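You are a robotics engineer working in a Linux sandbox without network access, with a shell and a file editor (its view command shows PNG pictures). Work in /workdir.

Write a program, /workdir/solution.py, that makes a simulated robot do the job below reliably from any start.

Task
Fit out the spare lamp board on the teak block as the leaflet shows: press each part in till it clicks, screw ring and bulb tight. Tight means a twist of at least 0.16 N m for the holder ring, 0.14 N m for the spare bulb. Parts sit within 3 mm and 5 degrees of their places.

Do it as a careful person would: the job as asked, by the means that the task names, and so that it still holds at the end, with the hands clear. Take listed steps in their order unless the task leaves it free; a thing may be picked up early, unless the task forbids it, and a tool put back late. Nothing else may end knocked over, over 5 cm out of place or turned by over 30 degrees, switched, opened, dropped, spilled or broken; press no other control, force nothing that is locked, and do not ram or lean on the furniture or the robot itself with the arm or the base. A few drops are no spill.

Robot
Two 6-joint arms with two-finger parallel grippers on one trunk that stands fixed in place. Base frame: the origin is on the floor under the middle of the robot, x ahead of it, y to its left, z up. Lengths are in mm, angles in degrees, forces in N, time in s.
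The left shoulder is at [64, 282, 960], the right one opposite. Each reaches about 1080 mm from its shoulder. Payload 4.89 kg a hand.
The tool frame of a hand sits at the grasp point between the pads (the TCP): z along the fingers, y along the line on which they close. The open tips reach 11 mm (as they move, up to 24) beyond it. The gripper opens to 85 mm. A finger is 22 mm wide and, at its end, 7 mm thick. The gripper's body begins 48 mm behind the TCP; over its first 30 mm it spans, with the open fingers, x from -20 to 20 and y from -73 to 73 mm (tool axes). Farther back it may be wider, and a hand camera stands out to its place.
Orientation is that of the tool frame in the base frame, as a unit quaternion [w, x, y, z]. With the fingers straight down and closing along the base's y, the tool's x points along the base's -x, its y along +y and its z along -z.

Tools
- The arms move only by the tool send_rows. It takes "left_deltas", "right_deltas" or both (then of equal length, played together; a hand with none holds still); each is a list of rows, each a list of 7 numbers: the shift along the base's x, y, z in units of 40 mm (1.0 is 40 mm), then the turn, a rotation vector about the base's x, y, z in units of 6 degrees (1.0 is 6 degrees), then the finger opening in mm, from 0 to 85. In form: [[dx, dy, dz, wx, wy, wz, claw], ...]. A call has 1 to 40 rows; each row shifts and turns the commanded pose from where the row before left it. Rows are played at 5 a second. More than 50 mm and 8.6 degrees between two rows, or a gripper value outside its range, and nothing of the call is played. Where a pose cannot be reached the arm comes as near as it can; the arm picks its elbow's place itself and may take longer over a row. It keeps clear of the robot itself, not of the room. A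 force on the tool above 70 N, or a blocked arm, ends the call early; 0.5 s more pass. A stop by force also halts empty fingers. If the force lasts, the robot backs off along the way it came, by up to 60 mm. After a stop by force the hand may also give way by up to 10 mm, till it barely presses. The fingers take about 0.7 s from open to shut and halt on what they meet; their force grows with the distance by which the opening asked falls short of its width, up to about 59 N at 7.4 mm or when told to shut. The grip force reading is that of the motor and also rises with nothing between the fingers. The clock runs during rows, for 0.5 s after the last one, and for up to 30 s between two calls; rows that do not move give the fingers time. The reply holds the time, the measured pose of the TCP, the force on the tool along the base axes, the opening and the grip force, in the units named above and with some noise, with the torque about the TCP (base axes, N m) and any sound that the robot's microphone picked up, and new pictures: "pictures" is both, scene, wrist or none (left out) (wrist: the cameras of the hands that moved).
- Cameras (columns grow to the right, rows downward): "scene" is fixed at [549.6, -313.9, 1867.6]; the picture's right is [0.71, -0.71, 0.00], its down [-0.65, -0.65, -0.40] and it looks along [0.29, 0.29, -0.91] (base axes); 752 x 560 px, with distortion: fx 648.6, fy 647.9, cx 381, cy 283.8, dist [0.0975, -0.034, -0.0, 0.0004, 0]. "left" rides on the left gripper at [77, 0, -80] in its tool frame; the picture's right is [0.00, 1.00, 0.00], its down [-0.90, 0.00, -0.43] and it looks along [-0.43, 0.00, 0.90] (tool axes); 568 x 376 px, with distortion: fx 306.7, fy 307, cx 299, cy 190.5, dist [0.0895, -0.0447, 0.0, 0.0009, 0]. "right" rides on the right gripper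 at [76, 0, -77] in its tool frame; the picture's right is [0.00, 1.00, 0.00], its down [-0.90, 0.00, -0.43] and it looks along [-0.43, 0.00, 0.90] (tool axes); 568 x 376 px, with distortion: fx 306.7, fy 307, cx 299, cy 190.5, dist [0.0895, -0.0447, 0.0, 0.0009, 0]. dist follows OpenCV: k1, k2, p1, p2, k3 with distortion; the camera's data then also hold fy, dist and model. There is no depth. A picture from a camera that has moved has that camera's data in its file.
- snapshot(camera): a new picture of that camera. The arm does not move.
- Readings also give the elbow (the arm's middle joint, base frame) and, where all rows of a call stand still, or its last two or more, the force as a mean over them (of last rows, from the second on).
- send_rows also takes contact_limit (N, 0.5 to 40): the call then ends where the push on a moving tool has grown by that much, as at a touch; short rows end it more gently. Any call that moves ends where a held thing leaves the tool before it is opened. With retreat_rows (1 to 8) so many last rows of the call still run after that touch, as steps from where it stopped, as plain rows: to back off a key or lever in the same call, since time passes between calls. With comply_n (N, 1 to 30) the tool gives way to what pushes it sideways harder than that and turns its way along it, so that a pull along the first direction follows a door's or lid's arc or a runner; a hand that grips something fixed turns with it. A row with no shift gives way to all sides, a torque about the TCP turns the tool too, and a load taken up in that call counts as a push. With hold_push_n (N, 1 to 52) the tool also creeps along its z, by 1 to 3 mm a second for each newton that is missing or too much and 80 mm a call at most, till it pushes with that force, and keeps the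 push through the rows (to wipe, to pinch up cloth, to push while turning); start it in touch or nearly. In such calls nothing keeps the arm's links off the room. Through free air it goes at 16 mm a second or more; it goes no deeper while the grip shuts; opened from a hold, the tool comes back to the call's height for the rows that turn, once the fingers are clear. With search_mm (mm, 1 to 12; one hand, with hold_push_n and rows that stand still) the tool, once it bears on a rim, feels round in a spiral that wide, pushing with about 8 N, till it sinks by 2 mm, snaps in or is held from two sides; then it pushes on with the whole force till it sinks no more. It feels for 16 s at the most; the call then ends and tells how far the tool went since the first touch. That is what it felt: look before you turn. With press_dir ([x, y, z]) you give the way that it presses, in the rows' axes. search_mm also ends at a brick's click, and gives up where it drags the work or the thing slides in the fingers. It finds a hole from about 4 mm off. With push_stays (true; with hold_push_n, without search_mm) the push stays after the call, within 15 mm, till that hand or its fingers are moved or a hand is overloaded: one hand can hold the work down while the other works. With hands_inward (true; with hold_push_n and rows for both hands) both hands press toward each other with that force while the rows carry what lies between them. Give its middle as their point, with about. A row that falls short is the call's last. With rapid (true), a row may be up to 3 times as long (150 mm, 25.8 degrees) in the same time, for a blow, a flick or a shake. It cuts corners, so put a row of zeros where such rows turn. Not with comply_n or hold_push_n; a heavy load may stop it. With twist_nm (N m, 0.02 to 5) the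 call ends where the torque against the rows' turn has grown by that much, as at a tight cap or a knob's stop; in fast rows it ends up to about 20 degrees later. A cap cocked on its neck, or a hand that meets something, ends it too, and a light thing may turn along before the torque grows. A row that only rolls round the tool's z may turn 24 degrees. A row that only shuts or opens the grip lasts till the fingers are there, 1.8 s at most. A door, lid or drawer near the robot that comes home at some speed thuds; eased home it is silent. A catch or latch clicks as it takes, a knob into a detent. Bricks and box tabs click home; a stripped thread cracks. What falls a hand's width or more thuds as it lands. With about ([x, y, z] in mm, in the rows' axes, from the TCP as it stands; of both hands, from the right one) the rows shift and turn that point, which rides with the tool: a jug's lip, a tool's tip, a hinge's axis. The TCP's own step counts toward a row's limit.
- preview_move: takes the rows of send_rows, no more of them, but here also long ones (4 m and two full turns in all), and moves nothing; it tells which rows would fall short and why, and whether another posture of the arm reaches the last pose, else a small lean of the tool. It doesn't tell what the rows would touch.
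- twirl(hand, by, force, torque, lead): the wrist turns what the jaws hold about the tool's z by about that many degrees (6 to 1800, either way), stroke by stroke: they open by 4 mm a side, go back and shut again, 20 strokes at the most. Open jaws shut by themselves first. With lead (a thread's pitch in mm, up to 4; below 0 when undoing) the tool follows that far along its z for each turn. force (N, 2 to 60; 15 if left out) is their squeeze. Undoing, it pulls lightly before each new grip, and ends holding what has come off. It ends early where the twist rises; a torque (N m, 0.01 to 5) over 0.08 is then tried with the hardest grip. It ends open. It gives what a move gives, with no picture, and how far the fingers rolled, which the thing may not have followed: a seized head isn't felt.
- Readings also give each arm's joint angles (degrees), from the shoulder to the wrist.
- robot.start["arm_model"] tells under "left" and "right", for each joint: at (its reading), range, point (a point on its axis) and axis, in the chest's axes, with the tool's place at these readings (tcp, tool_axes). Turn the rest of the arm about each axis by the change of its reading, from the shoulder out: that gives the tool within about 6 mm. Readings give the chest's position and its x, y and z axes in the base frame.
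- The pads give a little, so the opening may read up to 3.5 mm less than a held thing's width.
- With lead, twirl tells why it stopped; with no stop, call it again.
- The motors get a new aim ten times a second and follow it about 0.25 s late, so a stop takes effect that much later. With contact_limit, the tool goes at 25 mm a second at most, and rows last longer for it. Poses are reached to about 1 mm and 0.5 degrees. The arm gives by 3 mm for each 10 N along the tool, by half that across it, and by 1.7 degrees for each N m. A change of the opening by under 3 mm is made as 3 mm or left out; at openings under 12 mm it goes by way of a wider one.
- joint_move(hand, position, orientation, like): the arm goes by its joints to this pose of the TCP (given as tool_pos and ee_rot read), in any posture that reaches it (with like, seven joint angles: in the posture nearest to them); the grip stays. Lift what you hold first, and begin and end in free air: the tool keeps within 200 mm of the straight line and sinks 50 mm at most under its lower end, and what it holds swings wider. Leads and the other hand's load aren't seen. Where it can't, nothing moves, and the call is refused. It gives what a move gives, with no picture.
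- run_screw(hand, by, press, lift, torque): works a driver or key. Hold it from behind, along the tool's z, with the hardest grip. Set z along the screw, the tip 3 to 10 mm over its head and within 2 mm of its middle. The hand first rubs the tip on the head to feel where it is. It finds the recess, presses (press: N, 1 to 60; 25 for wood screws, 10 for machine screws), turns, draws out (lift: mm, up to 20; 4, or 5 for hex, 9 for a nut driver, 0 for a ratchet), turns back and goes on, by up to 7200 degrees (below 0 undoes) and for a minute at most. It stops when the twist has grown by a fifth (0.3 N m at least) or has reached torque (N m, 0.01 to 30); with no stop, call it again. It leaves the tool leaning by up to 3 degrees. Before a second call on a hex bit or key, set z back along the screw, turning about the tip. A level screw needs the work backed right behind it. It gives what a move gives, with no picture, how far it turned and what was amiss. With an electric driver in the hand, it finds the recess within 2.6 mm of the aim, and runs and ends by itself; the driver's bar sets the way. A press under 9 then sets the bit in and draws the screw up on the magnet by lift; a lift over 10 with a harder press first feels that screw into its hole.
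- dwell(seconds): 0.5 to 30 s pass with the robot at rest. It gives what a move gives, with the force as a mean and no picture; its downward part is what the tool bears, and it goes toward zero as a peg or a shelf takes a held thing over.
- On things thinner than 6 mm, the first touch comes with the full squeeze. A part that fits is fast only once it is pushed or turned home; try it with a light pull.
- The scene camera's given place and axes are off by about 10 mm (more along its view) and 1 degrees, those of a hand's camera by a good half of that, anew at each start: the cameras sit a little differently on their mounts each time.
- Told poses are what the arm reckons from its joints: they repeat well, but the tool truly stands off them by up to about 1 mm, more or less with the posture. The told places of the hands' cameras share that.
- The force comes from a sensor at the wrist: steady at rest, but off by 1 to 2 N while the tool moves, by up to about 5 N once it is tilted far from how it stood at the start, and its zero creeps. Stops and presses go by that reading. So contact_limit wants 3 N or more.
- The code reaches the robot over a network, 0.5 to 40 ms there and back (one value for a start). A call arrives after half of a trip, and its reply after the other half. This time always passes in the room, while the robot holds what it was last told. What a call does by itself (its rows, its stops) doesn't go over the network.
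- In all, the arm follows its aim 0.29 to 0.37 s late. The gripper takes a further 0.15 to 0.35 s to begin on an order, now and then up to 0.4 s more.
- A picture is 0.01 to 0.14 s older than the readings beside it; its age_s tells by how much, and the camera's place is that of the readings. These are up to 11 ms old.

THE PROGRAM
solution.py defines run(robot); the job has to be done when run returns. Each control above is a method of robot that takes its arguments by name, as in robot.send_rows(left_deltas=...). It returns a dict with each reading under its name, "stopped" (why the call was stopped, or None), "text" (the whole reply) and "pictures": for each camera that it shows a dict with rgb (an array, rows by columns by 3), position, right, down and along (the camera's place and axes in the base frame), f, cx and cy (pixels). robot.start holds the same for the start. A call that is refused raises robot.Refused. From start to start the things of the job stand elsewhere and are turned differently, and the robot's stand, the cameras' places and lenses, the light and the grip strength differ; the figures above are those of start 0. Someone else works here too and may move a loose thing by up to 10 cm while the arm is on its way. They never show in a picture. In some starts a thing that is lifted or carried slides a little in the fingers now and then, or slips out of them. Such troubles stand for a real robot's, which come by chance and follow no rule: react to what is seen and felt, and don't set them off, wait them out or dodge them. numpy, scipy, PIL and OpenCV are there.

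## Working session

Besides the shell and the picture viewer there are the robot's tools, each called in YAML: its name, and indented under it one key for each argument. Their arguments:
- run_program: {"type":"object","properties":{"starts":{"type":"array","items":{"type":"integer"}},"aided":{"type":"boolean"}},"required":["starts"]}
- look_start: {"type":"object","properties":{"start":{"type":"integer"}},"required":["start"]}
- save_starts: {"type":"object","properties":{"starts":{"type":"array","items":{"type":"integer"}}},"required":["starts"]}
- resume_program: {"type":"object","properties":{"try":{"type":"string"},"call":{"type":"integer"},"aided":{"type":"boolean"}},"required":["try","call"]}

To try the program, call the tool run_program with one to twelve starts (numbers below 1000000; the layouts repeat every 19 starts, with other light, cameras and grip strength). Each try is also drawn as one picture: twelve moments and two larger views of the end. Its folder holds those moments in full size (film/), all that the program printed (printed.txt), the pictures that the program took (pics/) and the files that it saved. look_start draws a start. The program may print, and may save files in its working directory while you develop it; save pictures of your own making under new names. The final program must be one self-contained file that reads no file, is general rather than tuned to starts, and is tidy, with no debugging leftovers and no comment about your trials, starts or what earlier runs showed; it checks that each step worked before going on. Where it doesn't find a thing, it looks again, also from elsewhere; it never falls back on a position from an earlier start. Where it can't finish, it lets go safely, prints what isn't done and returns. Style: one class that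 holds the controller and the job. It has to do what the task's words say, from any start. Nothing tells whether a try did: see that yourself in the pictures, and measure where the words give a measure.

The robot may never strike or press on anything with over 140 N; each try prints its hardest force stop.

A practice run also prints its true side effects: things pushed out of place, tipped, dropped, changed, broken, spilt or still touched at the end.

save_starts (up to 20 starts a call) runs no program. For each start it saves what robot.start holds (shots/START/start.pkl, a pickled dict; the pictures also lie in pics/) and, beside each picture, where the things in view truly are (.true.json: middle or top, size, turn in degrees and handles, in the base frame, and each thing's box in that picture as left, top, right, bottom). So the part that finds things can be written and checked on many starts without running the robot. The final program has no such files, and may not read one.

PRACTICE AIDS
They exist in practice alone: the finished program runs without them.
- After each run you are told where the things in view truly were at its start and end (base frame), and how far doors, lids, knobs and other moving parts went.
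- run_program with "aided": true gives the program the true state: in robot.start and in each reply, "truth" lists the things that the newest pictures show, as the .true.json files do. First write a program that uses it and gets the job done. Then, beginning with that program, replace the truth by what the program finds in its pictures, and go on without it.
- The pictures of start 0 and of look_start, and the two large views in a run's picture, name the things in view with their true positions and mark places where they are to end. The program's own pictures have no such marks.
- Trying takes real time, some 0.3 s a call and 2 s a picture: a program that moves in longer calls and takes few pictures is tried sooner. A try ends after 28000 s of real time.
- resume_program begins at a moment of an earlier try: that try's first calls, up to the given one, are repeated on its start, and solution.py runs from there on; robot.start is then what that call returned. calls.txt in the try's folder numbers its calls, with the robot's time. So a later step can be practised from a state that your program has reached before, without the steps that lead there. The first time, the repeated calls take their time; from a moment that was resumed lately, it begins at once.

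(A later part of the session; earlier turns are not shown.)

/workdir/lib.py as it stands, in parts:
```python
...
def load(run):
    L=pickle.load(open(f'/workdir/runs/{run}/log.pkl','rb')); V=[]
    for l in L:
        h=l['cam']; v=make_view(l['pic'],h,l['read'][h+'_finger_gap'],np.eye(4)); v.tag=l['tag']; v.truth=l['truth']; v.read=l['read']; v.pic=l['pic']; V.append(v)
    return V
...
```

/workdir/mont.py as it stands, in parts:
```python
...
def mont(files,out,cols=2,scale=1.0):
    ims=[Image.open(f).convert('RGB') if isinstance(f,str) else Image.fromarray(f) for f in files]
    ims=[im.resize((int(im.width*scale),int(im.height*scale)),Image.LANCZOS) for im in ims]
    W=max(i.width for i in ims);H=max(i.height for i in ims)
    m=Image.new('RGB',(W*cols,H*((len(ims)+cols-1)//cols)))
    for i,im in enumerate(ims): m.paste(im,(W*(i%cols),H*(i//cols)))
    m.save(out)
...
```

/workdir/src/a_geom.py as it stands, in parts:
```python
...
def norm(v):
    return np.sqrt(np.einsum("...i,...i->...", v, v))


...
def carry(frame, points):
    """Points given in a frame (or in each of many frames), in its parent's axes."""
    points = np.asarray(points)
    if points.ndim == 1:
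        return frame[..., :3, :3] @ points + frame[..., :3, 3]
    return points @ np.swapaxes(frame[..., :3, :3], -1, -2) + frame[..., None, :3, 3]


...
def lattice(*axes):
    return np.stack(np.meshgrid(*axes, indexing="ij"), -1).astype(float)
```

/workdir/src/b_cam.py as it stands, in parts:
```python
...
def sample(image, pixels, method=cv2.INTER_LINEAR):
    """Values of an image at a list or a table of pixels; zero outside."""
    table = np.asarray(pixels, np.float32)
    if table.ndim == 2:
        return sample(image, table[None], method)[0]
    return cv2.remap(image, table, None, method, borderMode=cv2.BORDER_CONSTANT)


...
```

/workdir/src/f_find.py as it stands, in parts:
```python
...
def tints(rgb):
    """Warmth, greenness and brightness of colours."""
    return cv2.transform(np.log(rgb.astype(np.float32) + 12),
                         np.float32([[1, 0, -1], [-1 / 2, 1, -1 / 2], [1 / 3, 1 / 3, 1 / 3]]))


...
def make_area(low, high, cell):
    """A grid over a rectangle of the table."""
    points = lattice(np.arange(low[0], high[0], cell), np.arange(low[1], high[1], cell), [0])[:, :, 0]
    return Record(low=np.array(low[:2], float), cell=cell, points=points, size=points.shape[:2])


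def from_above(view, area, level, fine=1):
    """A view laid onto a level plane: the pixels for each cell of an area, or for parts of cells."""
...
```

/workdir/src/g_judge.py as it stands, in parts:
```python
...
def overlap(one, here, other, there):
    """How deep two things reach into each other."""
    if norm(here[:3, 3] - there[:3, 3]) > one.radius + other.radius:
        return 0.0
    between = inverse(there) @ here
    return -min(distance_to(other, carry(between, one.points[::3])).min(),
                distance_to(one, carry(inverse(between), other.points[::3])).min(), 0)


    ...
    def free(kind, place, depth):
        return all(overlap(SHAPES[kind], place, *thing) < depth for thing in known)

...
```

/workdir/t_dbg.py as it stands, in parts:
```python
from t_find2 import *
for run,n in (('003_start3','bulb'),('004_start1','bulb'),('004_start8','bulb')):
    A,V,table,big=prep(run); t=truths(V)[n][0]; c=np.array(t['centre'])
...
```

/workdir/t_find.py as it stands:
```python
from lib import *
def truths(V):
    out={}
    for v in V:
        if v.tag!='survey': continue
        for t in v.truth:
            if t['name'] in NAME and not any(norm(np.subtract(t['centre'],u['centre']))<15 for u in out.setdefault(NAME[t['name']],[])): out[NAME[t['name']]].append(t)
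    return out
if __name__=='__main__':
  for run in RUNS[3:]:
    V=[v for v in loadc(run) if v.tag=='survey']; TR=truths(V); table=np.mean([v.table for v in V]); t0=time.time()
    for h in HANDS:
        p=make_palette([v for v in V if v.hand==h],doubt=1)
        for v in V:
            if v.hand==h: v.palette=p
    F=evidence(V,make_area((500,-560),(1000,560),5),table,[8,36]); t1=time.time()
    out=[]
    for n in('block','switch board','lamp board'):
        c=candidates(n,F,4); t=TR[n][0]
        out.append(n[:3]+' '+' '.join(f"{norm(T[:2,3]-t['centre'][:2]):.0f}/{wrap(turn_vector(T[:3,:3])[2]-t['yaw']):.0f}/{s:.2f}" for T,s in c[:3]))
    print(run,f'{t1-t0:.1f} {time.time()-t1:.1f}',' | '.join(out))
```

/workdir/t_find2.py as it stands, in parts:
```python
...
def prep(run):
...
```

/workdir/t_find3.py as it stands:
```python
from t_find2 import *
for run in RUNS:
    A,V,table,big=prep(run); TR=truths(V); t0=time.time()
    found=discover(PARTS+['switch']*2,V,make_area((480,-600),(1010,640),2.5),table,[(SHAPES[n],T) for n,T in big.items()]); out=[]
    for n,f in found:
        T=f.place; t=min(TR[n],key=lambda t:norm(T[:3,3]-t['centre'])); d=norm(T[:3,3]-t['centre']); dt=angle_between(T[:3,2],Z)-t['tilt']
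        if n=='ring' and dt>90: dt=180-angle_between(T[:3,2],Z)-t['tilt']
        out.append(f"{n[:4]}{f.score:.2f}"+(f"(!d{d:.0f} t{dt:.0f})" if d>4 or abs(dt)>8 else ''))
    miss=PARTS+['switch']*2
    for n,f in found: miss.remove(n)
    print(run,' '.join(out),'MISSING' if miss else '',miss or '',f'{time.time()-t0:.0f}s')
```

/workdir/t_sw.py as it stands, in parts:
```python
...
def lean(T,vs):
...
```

View /workdir/v/a.png

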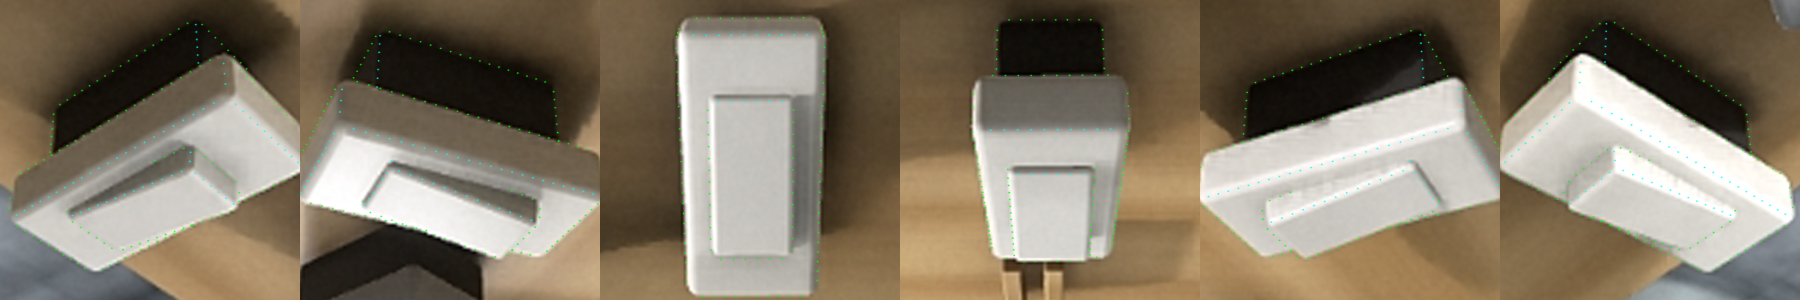

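```bash
cd /workdir
python3 - <<'E'
s=open('src/g_judge.py').read()
s=s.replace('''    if norm(here[:3, 3] - there[:3, 3]) > one.radius + other.radius:
        return 0.0
''','''    apart = norm(here[:3, 3] - there[:3, 3])
    if apart > one.radius + other.radius:
        return 0.0
    if one is other and apart < 12:
        return one.radius
''')
open('src/g_judge.py','w').write(s)
E
cat > src/h_height.py <<'E'


# ---------------------------------------------------------------- the height of everything on the table

ROOM = make_area((300, -840), (1300, 840), 4.0)
HEIGHTS = np.r_[0:40:4, 40:96:8, 96:160:12]


def mismatch_volume(views, table):
    """For each cell and height, how much the views disagree that a surface lies there, and how many see it."""
    looks = []
    for view in views:
        tint = tints(cv2.GaussianBlur(view.rgb, (0, 0), 1.3)) - np.float32(view.cast)
        detail = tint[..., 2] - cv2.GaussianBlur(tint[..., 2], (0, 0), 6)
        looks.append(np.dstack([tint[..., 0] * 0.5, tint[..., 1], detail, view.free.astype(np.float32)]))
    cost, count = np.zeros((2, *ROOM.size, len(HEIGHTS)), np.float32)
    for k, height in enumerate(HEIGHTS):
        flats = [sample(look, from_above(view, ROOM, table + height)) for view, look in zip(views, looks)]
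        valid = [(flat[..., 3] > 0.99).astype(np.float32) for flat in flats]
        seen = sum(valid)
        mean = sum(flat * ok[..., None] for flat, ok in zip(flats, valid)) / np.maximum(seen, 1)[..., None]
        off = sum(np.minimum(cv2.transform(cv2.absdiff(flat, mean), np.float32([[1, 1, 1, 0]])), 0.2) * ok
                  for flat, ok in zip(flats, valid))
        cost[..., k], count[..., k] = cv2.blur((off + 0.08) / np.maximum(seen, 1), (3, 3)), seen
    return cost, count


def smoothed_choice(cost, step, jump):
    """The best height of each cell where changes between neighbours cost something."""
    total = np.zeros_like(cost)
    for axis, way in product((0, 1), (1, -1)):
        source, sums = (np.moveaxis(volume, axis, 0)[::way] for volume in (cost, total))
        run = np.zeros_like(source[0])
        for line, out in zip(source, sums):
            run -= run.min(-1, keepdims=True)
            best = np.minimum(run, jump)
            best[:, 1:] = np.minimum(best[:, 1:], run[:, :-1] + step)
            best[:, :-1] = np.minimum(best[:, :-1], run[:, 1:] + step)
            run = line + best
            out += run
    return total.argmin(-1)
E
cat > t_h.py <<'E'
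from t_find2 import *
ims=[]
for run in sys.argv[1:]:
    A,V,table,big=prep('004_start'+run); t0=time.time()
    cost,count=mismatch_volume(V,table); k=smoothed_choice(cost,.02,.15); print(time.time()-t0)
    c=np.take_along_axis(cost,k[...,None],2)[...,0]; n=np.take_along_axis(count,k[...,None],2)[...,0]
    H=cv2.applyColorMap(np.uint8(np.sqrt(HEIGHTS[k]/160)*255),cv2.COLORMAP_TURBO)[...,::-1].copy(); H[n<2]=255
    fl=[(sample(v.rgb,from_above(v,ROOM,table)).astype(float),sample(v.free,from_above(v,ROOM,table))[...,None]) for v in V]
    o=np.uint8(sum(a*b for a,b in fl)/np.maximum(sum(b for a,b in fl),1))
    C=np.repeat(np.uint8(np.clip(c/.12,0,1)*255)[...,None],3,2)
    ims+=[im[30:225][::-1,::-1].copy() for im in(o,H,C)]
mont(ims,'v/a.png',3,1.2)
E
python3 t_h.py 0 7 11 15
```

```text
1.7315771579742432
1.4177024364471436
2.2120521068573
2.0977938175201416
```

View /workdir/v/a.png

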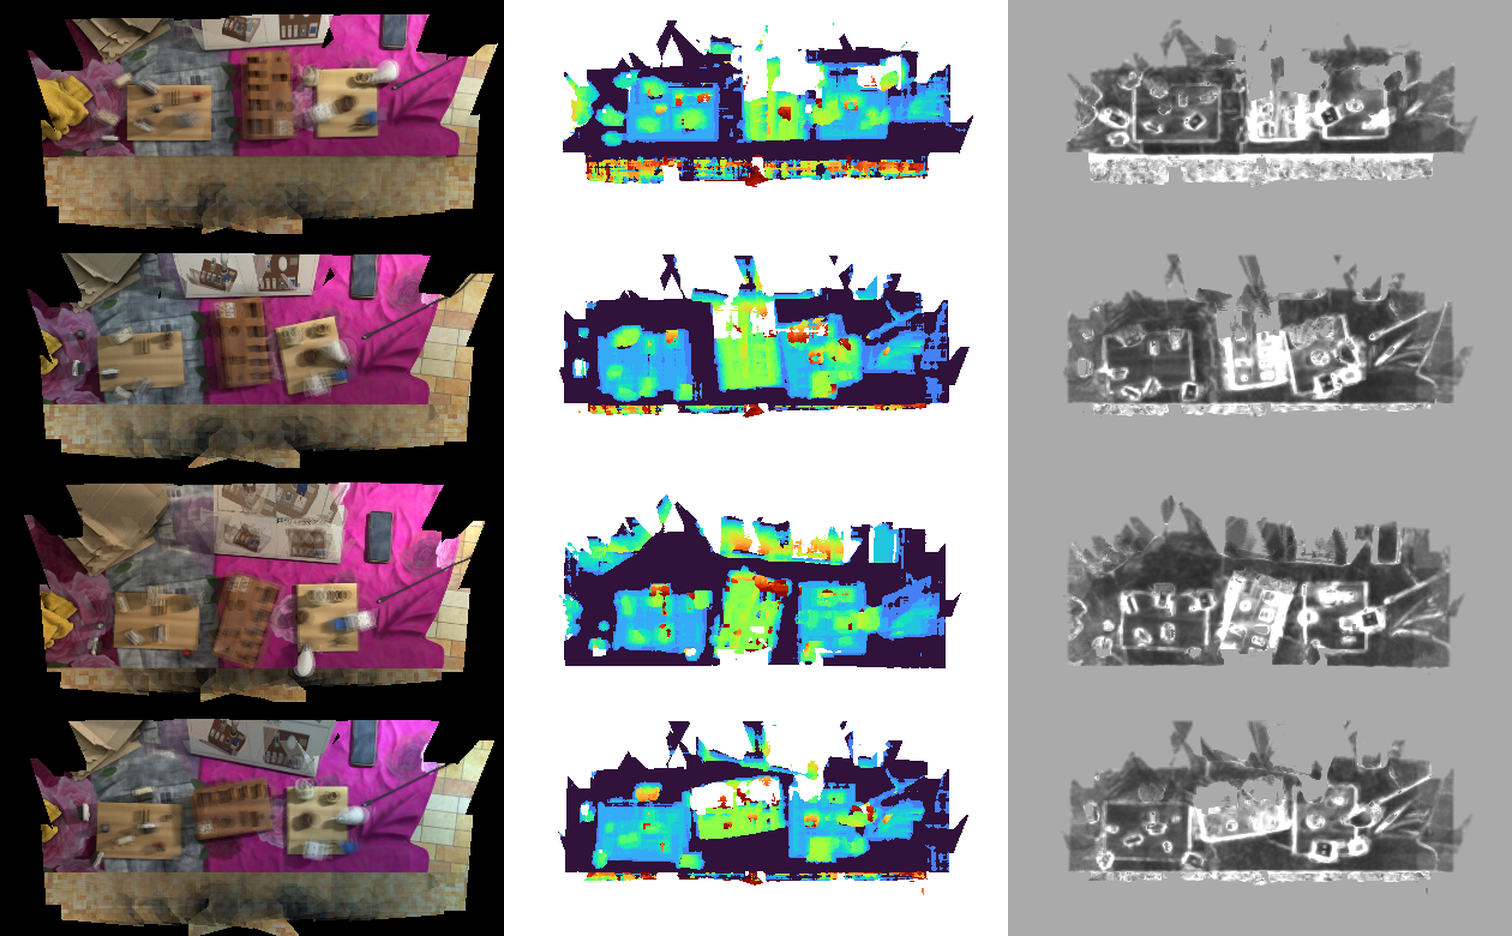

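```bash
cd /workdir; cat >> src/h_height.py <<'E'


def stamp(heights, area, shape, place):
    """Raises a height map to the top of a thing."""
    points = carry(place, shape.points)
    cells = np.round((points[:, :2] - area.low) / area.cell).astype(int)
    inside = ((cells >= 0) & (cells < area.size)).all(1)
    np.maximum.at(heights, tuple(cells[inside].T), points[inside, 2])


def disc(radius):
    steps = np.arange(-int(radius), int(radius) + 1)
    return (norm(lattice(steps, steps)) <= radius).astype(np.uint8)


def room_heights(views, table, known):
    """The height of all but the known things, and where the table is bare.

    What the views do not settle behind the table's front edge is taken to rise steeply.
    """
    cost, count = mismatch_volume(views, table)
    choice = smoothed_choice(cost, 0.02, 0.15)
    misfit, seen = (np.take_along_axis(volume, choice[..., None], 2)[..., 0] for volume in (cost, count))
    heights, sure = HEIGHTS[choice].astype(np.float32), (seen >= 2) & (misfit < 0.1)
    covered = np.zeros(ROOM.size, np.float32)
    for thing in known:
        stamp(covered, ROOM, *thing)
    covered = cv2.dilate(covered, disc(6)) > 0
    top = ndimage.binary_opening(sure & (heights <= 4), disc(2))
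    behind = np.maximum.accumulate(top | covered)
    bare = top & (heights == 0)
    heights = cv2.morphologyEx(heights * (sure & behind & ~covered), cv2.MORPH_OPEN, disc(2))
    settled = ndimage.binary_closing(sure | covered | ~behind, disc(4)) | ~behind
    settled = ndimage.binary_opening(settled, disc(3)) | ~behind
    for i in range(1, len(heights)):
        rising = ~settled[i] | (heights[i - 1] > 150)
        heights[i, rising] = np.minimum(heights[i - 1, rising] + 2.5 * ROOM.cell, 300)
    return heights, bare
E
cat > t_h.py <<'E'
from t_find2 import *
FO=pickle.load(open('found.pkl','rb')); ims=[]
for run in RUNS:
    A,V,table,big=prep(run); known=[(SHAPES[n],T) for n,T in [*big.items(),*FO[run]['found']]]
    H,bare=room_heights(V,table,known); FO[run].update(H=H,bare=bare); G=H+table
    for k in known: stamp(G,ROOM,*k)
    im=cv2.applyColorMap(np.uint8(np.sqrt(np.clip(G-table,0,300)/300)*255),cv2.COLORMAP_TURBO)[...,::-1].copy(); im[bare&(G<=table+.1)]=255
    ims.append(im[30:225][::-1,::-1].copy())
pickle.dump(FO,open('found.pkl','wb'))
mont(ims[2:],'v/a.png',3,1.1)
E
python3 t_h.py; python3 - <<'E'
import pickle,numpy as np
for s in (0,7):
    S=pickle.load(open(f'/workdir/shots/{s}/start.pkl','rb'))
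    for h in('left','right'):
        m=S['arm_model'][h]; print(s,h,[(j['range'],np.round(j['point']).tolist()) for j in m['joints']] if 'joints' in m else str(m)[:900])
E
```

```text
0 left {'at': [-1.6, 2.36, 0.0, 98.51, 100.87, 89.98, -1.61], 'range': [[-170.0, 170.0], [-95.0, 112.0], [0.0, 0.0], [2.0, 164.0], [-66.0, 273.0], [-170.0, 170.0], [-175.0, 175.0]], 'point': [[60.0, 420.0, 0.0], [63.9, 282.1, 0.0], [63.9, 282.1, 0.0], [77.7, 413.5, 424.6], [462.5, 424.3, 350.8], [466.1, 297.3, 350.8], [566.0, 300.1, 250.8]], 'axis': [[0.0, 0.0, -1.0], [-0.028, 0.9996, 0.0], [0.0, 0.0, 0.0], [-0.028, 0.9996, 0.0], [0.028, -0.9996, 0.0], [0.9996, 0.028, 0.0001], [-0.0001, 0.0004, 1.0]], 'slides': [False, False, False, False, False, False, False], 'tcp': [566.1, 300.0, 108.7], 'tool_axes': [[-1.0, 0.0002, -0.0001], [0.0002, 1.0, -0.0004], [0.0001, -0.0004, -1.0]]}
0 right {'at': [6.0, 4.41, 0.0, 95.73, 100.2, 89.99, 6.02], 'range': [[-170.0, 170.0], [-95.0, 112.0], [0.0, 0.0], [2.0, 164.0], [-66.0, 273.0], [-170.0, 170.0], [-175.0, 175.0]], 'point': [[60.0, -420.0, 0.0], [45.6, -282.8, 0.0], [45.6, -282.8, 0.0], [91.8, -409.6, 423.7], [475.5, -369.3, 354.7], [462.3, -243.0, 354.7], [561.8, -232.5, 254.8]], 'axis': [[0.0, 0.0, 1.0], [-0.1045, 0.9945, 0.0], [0.0, 0.0, 0.0], [-0.1045, 0.9945, 0.0], [0.1045, -0.9945, 0.0], [-0.9945, -0.1045, -0.0011], [0.0011, 0.0004, -1.0]], 'slides': [False, False, False, False, False, False, False], 'tcp': [562.0, -232.4, 112.8], 'tool_axes': [[-1.0, 0.0003, -0.0011], [0.0003, 1.0, 0.0004], [0.0011, 0.0004, -1.0]]}
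7 left {'at': [-6.95, 12.22, 0.0, 85.86, 98.07, 90.0, -6.96], 'range': [[-170.0, 170.0], [-95.0, 112.0], [0.0, 0.0], [2.0, 164.0], [-66.0, 273.0], [-170.0, 170.0], [-175.0, 175.0]], 'point': [[60.0, 420.0, 0.0], [76.7, 283.0, 0.0], [76.7, 283.0, 0.0], [150.1, 423.9, 415.4], [535.4, 470.9, 360.3], [550.8, 344.8, 360.3], [650.0, 356.9, 260.3]], 'axis': [[0.0, 0.0, -1.0], [-0.121, 0.9926, 0.0], [0.0, 0.0, 0.0], [-0.121, 0.9926, 0.0], [0.121, -0.9926, 0.0], [0.9926, 0.121, -0.0001], [0.0001, 0.0, 1.0]], 'slides': [False, False, False, False, False, False, False], 'tcp': [650.0, 356.9, 118.2], 'tool_axes': [[-1.0, 0.0002, 0.0001], [0.0002, 1.0, 0.0], [-0.0001, 0.0, -1.0]]}
7 right {'at': [2.25, 22.64, 0.0, 82.13, 104.75, 90.02, 2.24], 'range': [[-170.0, 170.0], [-95.0, 112.0], [0.0, 0.0], [2.0, 164.0], [-66.0, 273.0], [-170.0, 170.0], [-175.0, 175.0]], 'point': [[60.0, -420.0, 0.0], [54.6, -282.1, 0.0], [54.6, -282.1, 0.0], [223.2, -406.6, 392.3], [601.9, -391.7, 292.3], [596.9, -264.8, 292.3], [696.8, -260.9, 192.3]], 'axis': [[0.0, 0.0, 1.0], [-0.0393, 0.9992, 0.0], [0.0, 0.0, 0.0], [-0.0393, 0.9992, 0.0], [0.0393, -0.9992, 0.0], [-0.9992, -0.0393, 0.0003], [-0.0003, -0.0003, -1.0]], 'slides': [False, False, False, False, False, False, False], 'tcp': [696.8, -260.9, 50.2], 'tool_axes': [[-1.0, -0.0002, 0.0003], [-0.0002, 1.0, -0.0003], [-0.0003, -0.0003, -1.0]]}
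```

View /workdir/v/a.png

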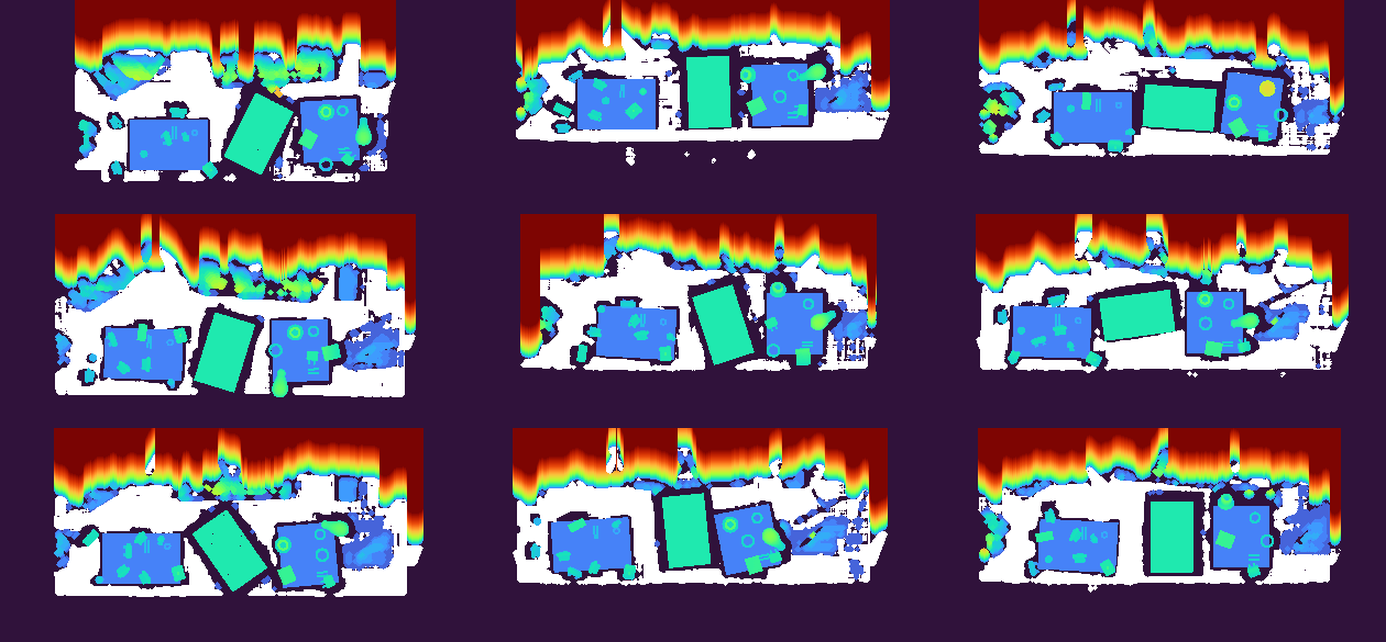

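```bash
cd /workdir; ls; wc -l src/*.py; cat src/a_geom.py src/b_cam.py
```

```text
P.json
__pycache__
base.py
cal.pkl
cal003.pkl
col.npy
crops.py
found.pkl
init.pkl
lib.py
models.py
mont.py
old_height.py
pics
runs
shots
solution.py
src
start0
t_cal.py
t_col.py
t_dbg.py
t_dims.py
t_find.py
t_find2.py
t_find3.py
t_h.py
t_init.py
t_ortho.py
t_refit.py
t_sw.py
v
xp.py
  102 src/a_geom.py
  146 src/b_cam.py
  183 src/c_shapes.py
   40 src/d_parts.py
   85 src/e_fit.py
  152 src/f_find.py
   88 src/g_judge.py
   79 src/h_height.py
  875 total
"""Fits out the lamp board: presses eleven parts home and screws on ring and bulb.

Lengths are in mm, angles in degrees, poses are 4 x 4 matrices in the base frame.
"""
from functools import lru_cache
from itertools import combinations, product
from types import SimpleNamespace as Record

import cv2
import numpy as np
from scipy import ndimage
from scipy.optimize import least_squares
from scipy.spatial.transform import Rotation

X, Y, Z = np.eye(3)
HANDS = ("left", "right")
SIDE = {"left": 1, "right": -1}


# ---------------------------------------------------------------- geometry

def norm(v):
    return np.sqrt(np.einsum("...i,...i->...", v, v))


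def unit(v):
    v = np.asarray(v, float)
    return v / np.maximum(norm(v), 1e-9)[..., None]


def dot(a, b):
    return np.einsum("...i,...i->...", a, b)


def wrap(angle):
    return (angle + 180) % 360 - 180


def turn(vector):
    """Rotation matrices of rotation vectors in degrees."""
    return Rotation.from_rotvec(np.array(vector, float), degrees=True).as_matrix()


def turn_vector(rotation):
    return Rotation.from_matrix(rotation).as_rotvec(degrees=True)


def angle_between(a, b):
    return np.degrees(np.arccos(np.clip(dot(unit(a), unit(b)), -1, 1)))


def swing(a, b):
    """The rotation vector of the shortest turn from direction a to direction b."""
    axis = np.cross(a, b)
    if norm(axis) < 1e-9:
        axis = np.cross(a, X if abs(a[0]) < 0.9 else Y)
    return unit(axis) * angle_between(a, b)


def pose(position=(0, 0, 0), rotation=np.eye(3)):
    position = np.asarray(position, float)
    out = np.zeros(np.broadcast_shapes(position.shape[:-1], rotation.shape[:-2]) + (4, 4))
    out[..., :3, :3], out[..., :3, 3], out[..., 3, 3] = rotation, position, 1
    return out


def inverse(frame):
    back = np.swapaxes(frame[..., :3, :3], -1, -2)
    return pose(-(back @ frame[..., :3, 3:])[..., 0], back)


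def carry(frame, points):
    """Points given in a frame (or in each of many frames), in its parent's axes."""
    points = np.asarray(points)
    if points.ndim == 1:
        return frame[..., :3, :3] @ points + frame[..., :3, 3]
    return points @ np.swapaxes(frame[..., :3, :3], -1, -2) + frame[..., None, :3, 3]


def shifted(frame, offset):
    return pose(frame[..., :3, 3] + offset, frame[..., :3, :3])


def small_move(six):
    return pose(six[:3], turn(six[3:]))


def circle(count):
    angles = np.arange(count) * 2 * np.pi / count
    return np.stack([np.cos(angles), np.sin(angles), 0 * angles], -1)


def sphere(count):
    """Evenly spread directions."""
    height = 1 - (2 * np.arange(count) + 1) / count
    angles = np.arange(count) * np.pi * (3 - 5 ** 0.5)
    radius = np.sqrt(1 - height ** 2)
    return np.stack([radius * np.cos(angles), radius * np.sin(angles), height], -1)


def lattice(*axes):
    return np.stack(np.meshgrid(*axes, indexing="ij"), -1).astype(float)


# ---------------------------------------------------------------- pictures

def tip_reach(gap):
    """How far the fingertips stand out beyond the TCP at an opening."""
    return np.sqrt(57.2 ** 2 - (np.asarray(gap) / 2 - 4.5) ** 2) - 32.5


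def project(view, points):
    """Pixels of points given in the camera's axes."""
    depth = np.maximum(points[..., 2], 5)
    x, y = points[..., 0] / depth, points[..., 1] / depth
    k1, k2, p1, p2 = view.lens
    square = np.minimum(x * x + y * y, 1.6)
    gain = 1 + square * (k1 + k2 * square) + 2 * (p1 * y + p2 * x)
    return np.stack([view.fx * (x * gain + p2 * square) + view.cx,
                     view.fy * (y * gain + p1 * square) + view.cy], -1)


def pixels_of(view, points):
    return project(view, carry(inverse(view.pose), points))


def rays(view, pixels):
    """Directions, in the camera's axes, in which pixels look."""
    matrix = np.array([[view.fx, 0, view.cx], [0, view.fy, view.cy], [0, 0, 1]])
    flat = cv2.undistortPoints(np.reshape(pixels, (-1, 1, 2)).astype(float), matrix, np.array(view.lens))
    return np.c_[flat[:, 0], np.ones(len(flat))]


def sample(image, pixels, method=cv2.INTER_LINEAR):
    """Values of an image at a list or a table of pixels; zero outside."""
    table = np.asarray(pixels, np.float32)
    if table.ndim == 2:
        return sample(image, table[None], method)[0]
    return cv2.remap(image, table, None, method, borderMode=cv2.BORDER_CONSTANT)


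def make_view(picture, hand, gap, mount):
    """A hand camera's picture with its lens, its pose and a mask that leaves out the fingers."""
    told = pose(picture["position"], Rotation.from_matrix(
        np.array([picture["right"], picture["down"], picture["along"]]).T).as_matrix())
    view = Record(rgb=np.asarray(picture["rgb"], np.uint8), hand=hand, told=told, pose=told @ mount,
                  fx=picture["f"], fy=picture.get("fy", picture["f"]), cx=picture["cx"], cy=picture["cy"],
                  lens=[float(k) for k in picture.get("dist", np.zeros(4))[:4]])
    view.free = np.zeros(view.rgb.shape[:2], np.uint8)
    view.free[3:-3, 3:-3] = 1
    tip, inner = tip_reach(gap), gap / 2
    for side in (1, -1):
        for box in (((-13, 13), (inner - 2, inner + 10), (tip - 40, tip + 2)),
                    ((-13, 13), (inner, inner + 18), (tip - 45, tip - 14)),
                    ((-20, 20), (inner - 2, inner + 30), (tip - 70, tip - 36)),
                    ((-20, 20), (inner, 80), (-70, -34))):
            corners = lattice(*box).reshape(-1, 3) * [1, side, 1]
            outline = project(view, carry(inverse(CAMERA @ mount), corners))
            cv2.fillConvexPoly(view.free, cv2.convexHull(outline.astype(np.int32)), 0)
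    return view


BOARD_THICKNESS, BLOCK_HEIGHT = 8, 36
CAMERA = pose((77, 0, -80), turn(-25.5 * Y) @ turn(90 * Z))


def texture(image, valid, scale):
    """Local contrast of an image, free of its brightness."""
    def smooth(values, sigma):
        return cv2.GaussianBlur(values * valid, (0, 0), sigma) / (cv2.GaussianBlur(valid, (0, 0), sigma) + 1e-3)
    level = np.log(image.astype(np.float32).mean(-1) + 12)
    detail = smooth(level, 1.0) - smooth(level, scale)
    return detail / np.sqrt(smooth(detail ** 2, 2 * scale) + 1e-4) * valid


def table_matches(views, table, search):
    """Spots of the table's pattern that two views share: (view, view, ray, ray)."""
    step, half = 1.25, 14
    grid = lattice(np.arange(400, 1150, step), np.arange(-750, 750, step), [table])[:, :, 0]
    flats = []
    for view in views:
        pixels = pixels_of(view, grid)
        valid = sample(view.free, pixels, cv2.INTER_NEAREST)
        inner = cv2.erode(valid, np.ones((2 * half + 1,) * 2, np.uint8))
        flats.append((texture(sample(view.rgb, pixels), valid.astype(np.float32), 5), inner))
    rim = half + search
    spots = lattice(np.arange(rim, grid.shape[0] - rim, 20), np.arange(rim, grid.shape[1] - rim, 20))
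    spots = spots.reshape(-1, 2).astype(int)
    matches = []
    for a, b in combinations(range(len(views)), 2):
        pairs = []
        for i, j in spots[(flats[a][1] & flats[b][1])[tuple(spots.T)] > 0]:
            likeness = cv2.matchTemplate(flats[b][0][i - rim:i + rim + 1, j - rim:j + rim + 1],
                                         flats[a][0][i - half:i + half + 1, j - half:j + half + 1],
                                         cv2.TM_CCOEFF_NORMED)
            _, best, _, (v, u) = cv2.minMaxLoc(likeness)
            if best < 0.7 or min(u, v) < 1 or max(u, v) >= 2 * search:
                continue
            peak = likeness[u - 1:u + 2, v - 1:v + 2]
            mixed = (peak[0, 2] + peak[2, 0] - peak[0, 0] - peak[2, 2]) / 4
            curve = np.array([[2 * best - peak[0, 1] - peak[2, 1], mixed],
                              [mixed, 2 * best - peak[1, 0] - peak[1, 2]]])
            if np.linalg.eigvalsh(curve)[0] > 0.04:
                fine = np.linalg.solve(curve, [peak[2, 1] - peak[0, 1], peak[1, 2] - peak[1, 0]]) / 2
                pairs.append((grid[i, j], grid[i, j] + step * np.r_[fine + (u, v) - search, 0]))
        if pairs:
            ends = [rays(views[k], pixels_of(views[k], p)) for k, p in zip((a, b), np.swapaxes(pairs, 0, 1))]
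            matches += [(a, b, *two) for two in zip(*ends)]
    return [np.array(column) for column in zip(*matches)]


def calibrate(views, table):
    """How one hand's camera sits on its mount, and the table's height, from overlapping views."""
    told = np.array([view.told for view in views])
    levels = np.array([0, BOARD_THICKNESS, BLOCK_HEIGHT])

    def misfit(guess, first, second, ray_a, ray_b):
        frames = told @ small_move(guess[:6])
        spots = []
        for index, ray in ((first, ray_a), (second, ray_b)):
            eye, way = frames[index, :3, 3], dot(frames[index, :3, :3], ray[:, None])
            reach = (guess[6] + levels[:, None] - eye[:, 2]) / way[:, 2]
            spots.append(eye[:, :2] + way[:, :2] * reach[..., None])
        apart = spots[0] - spots[1]
        return apart[norm(apart).argmin(0), np.arange(len(first))]

    def solve(guess, matches, scale):
        def residuals(trial):
            apart = misfit(trial, *matches) / scale
            square = dot(apart, apart)[:, None] + 1e-9
            return np.r_[(apart * np.sqrt(np.log1p(square) / square)).ravel(), trial[:3] / 10, trial[3:6],
                         (trial[6] - table) / 10]
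        return least_squares(residuals, guess, x_scale=[1, 1, 1, 0.2, 0.2, 0.2, 1], ftol=1e-4)

    guess = np.r_[np.zeros(6), table]
    for search, scales in ((20, (6, 2, 0.7)), (6, (0.7, 0.4))):
        matches = table_matches(views, guess[6], search)
        fits = []
        for lift in (0, -BOARD_THICKNESS, BOARD_THICKNESS):
            trial = guess + lift * np.eye(7)[6]
            for scale in scales:
                fit = solve(trial, matches, scale)
                trial = fit.x
            fits.append(fit)
        guess = min(fits, key=lambda fit: fit.cost).x
        for view in views:
            view.pose = view.told @ small_move(guess[:6])
    return small_move(guess[:6]), guess[6], norm(misfit(guess, *matches))
```

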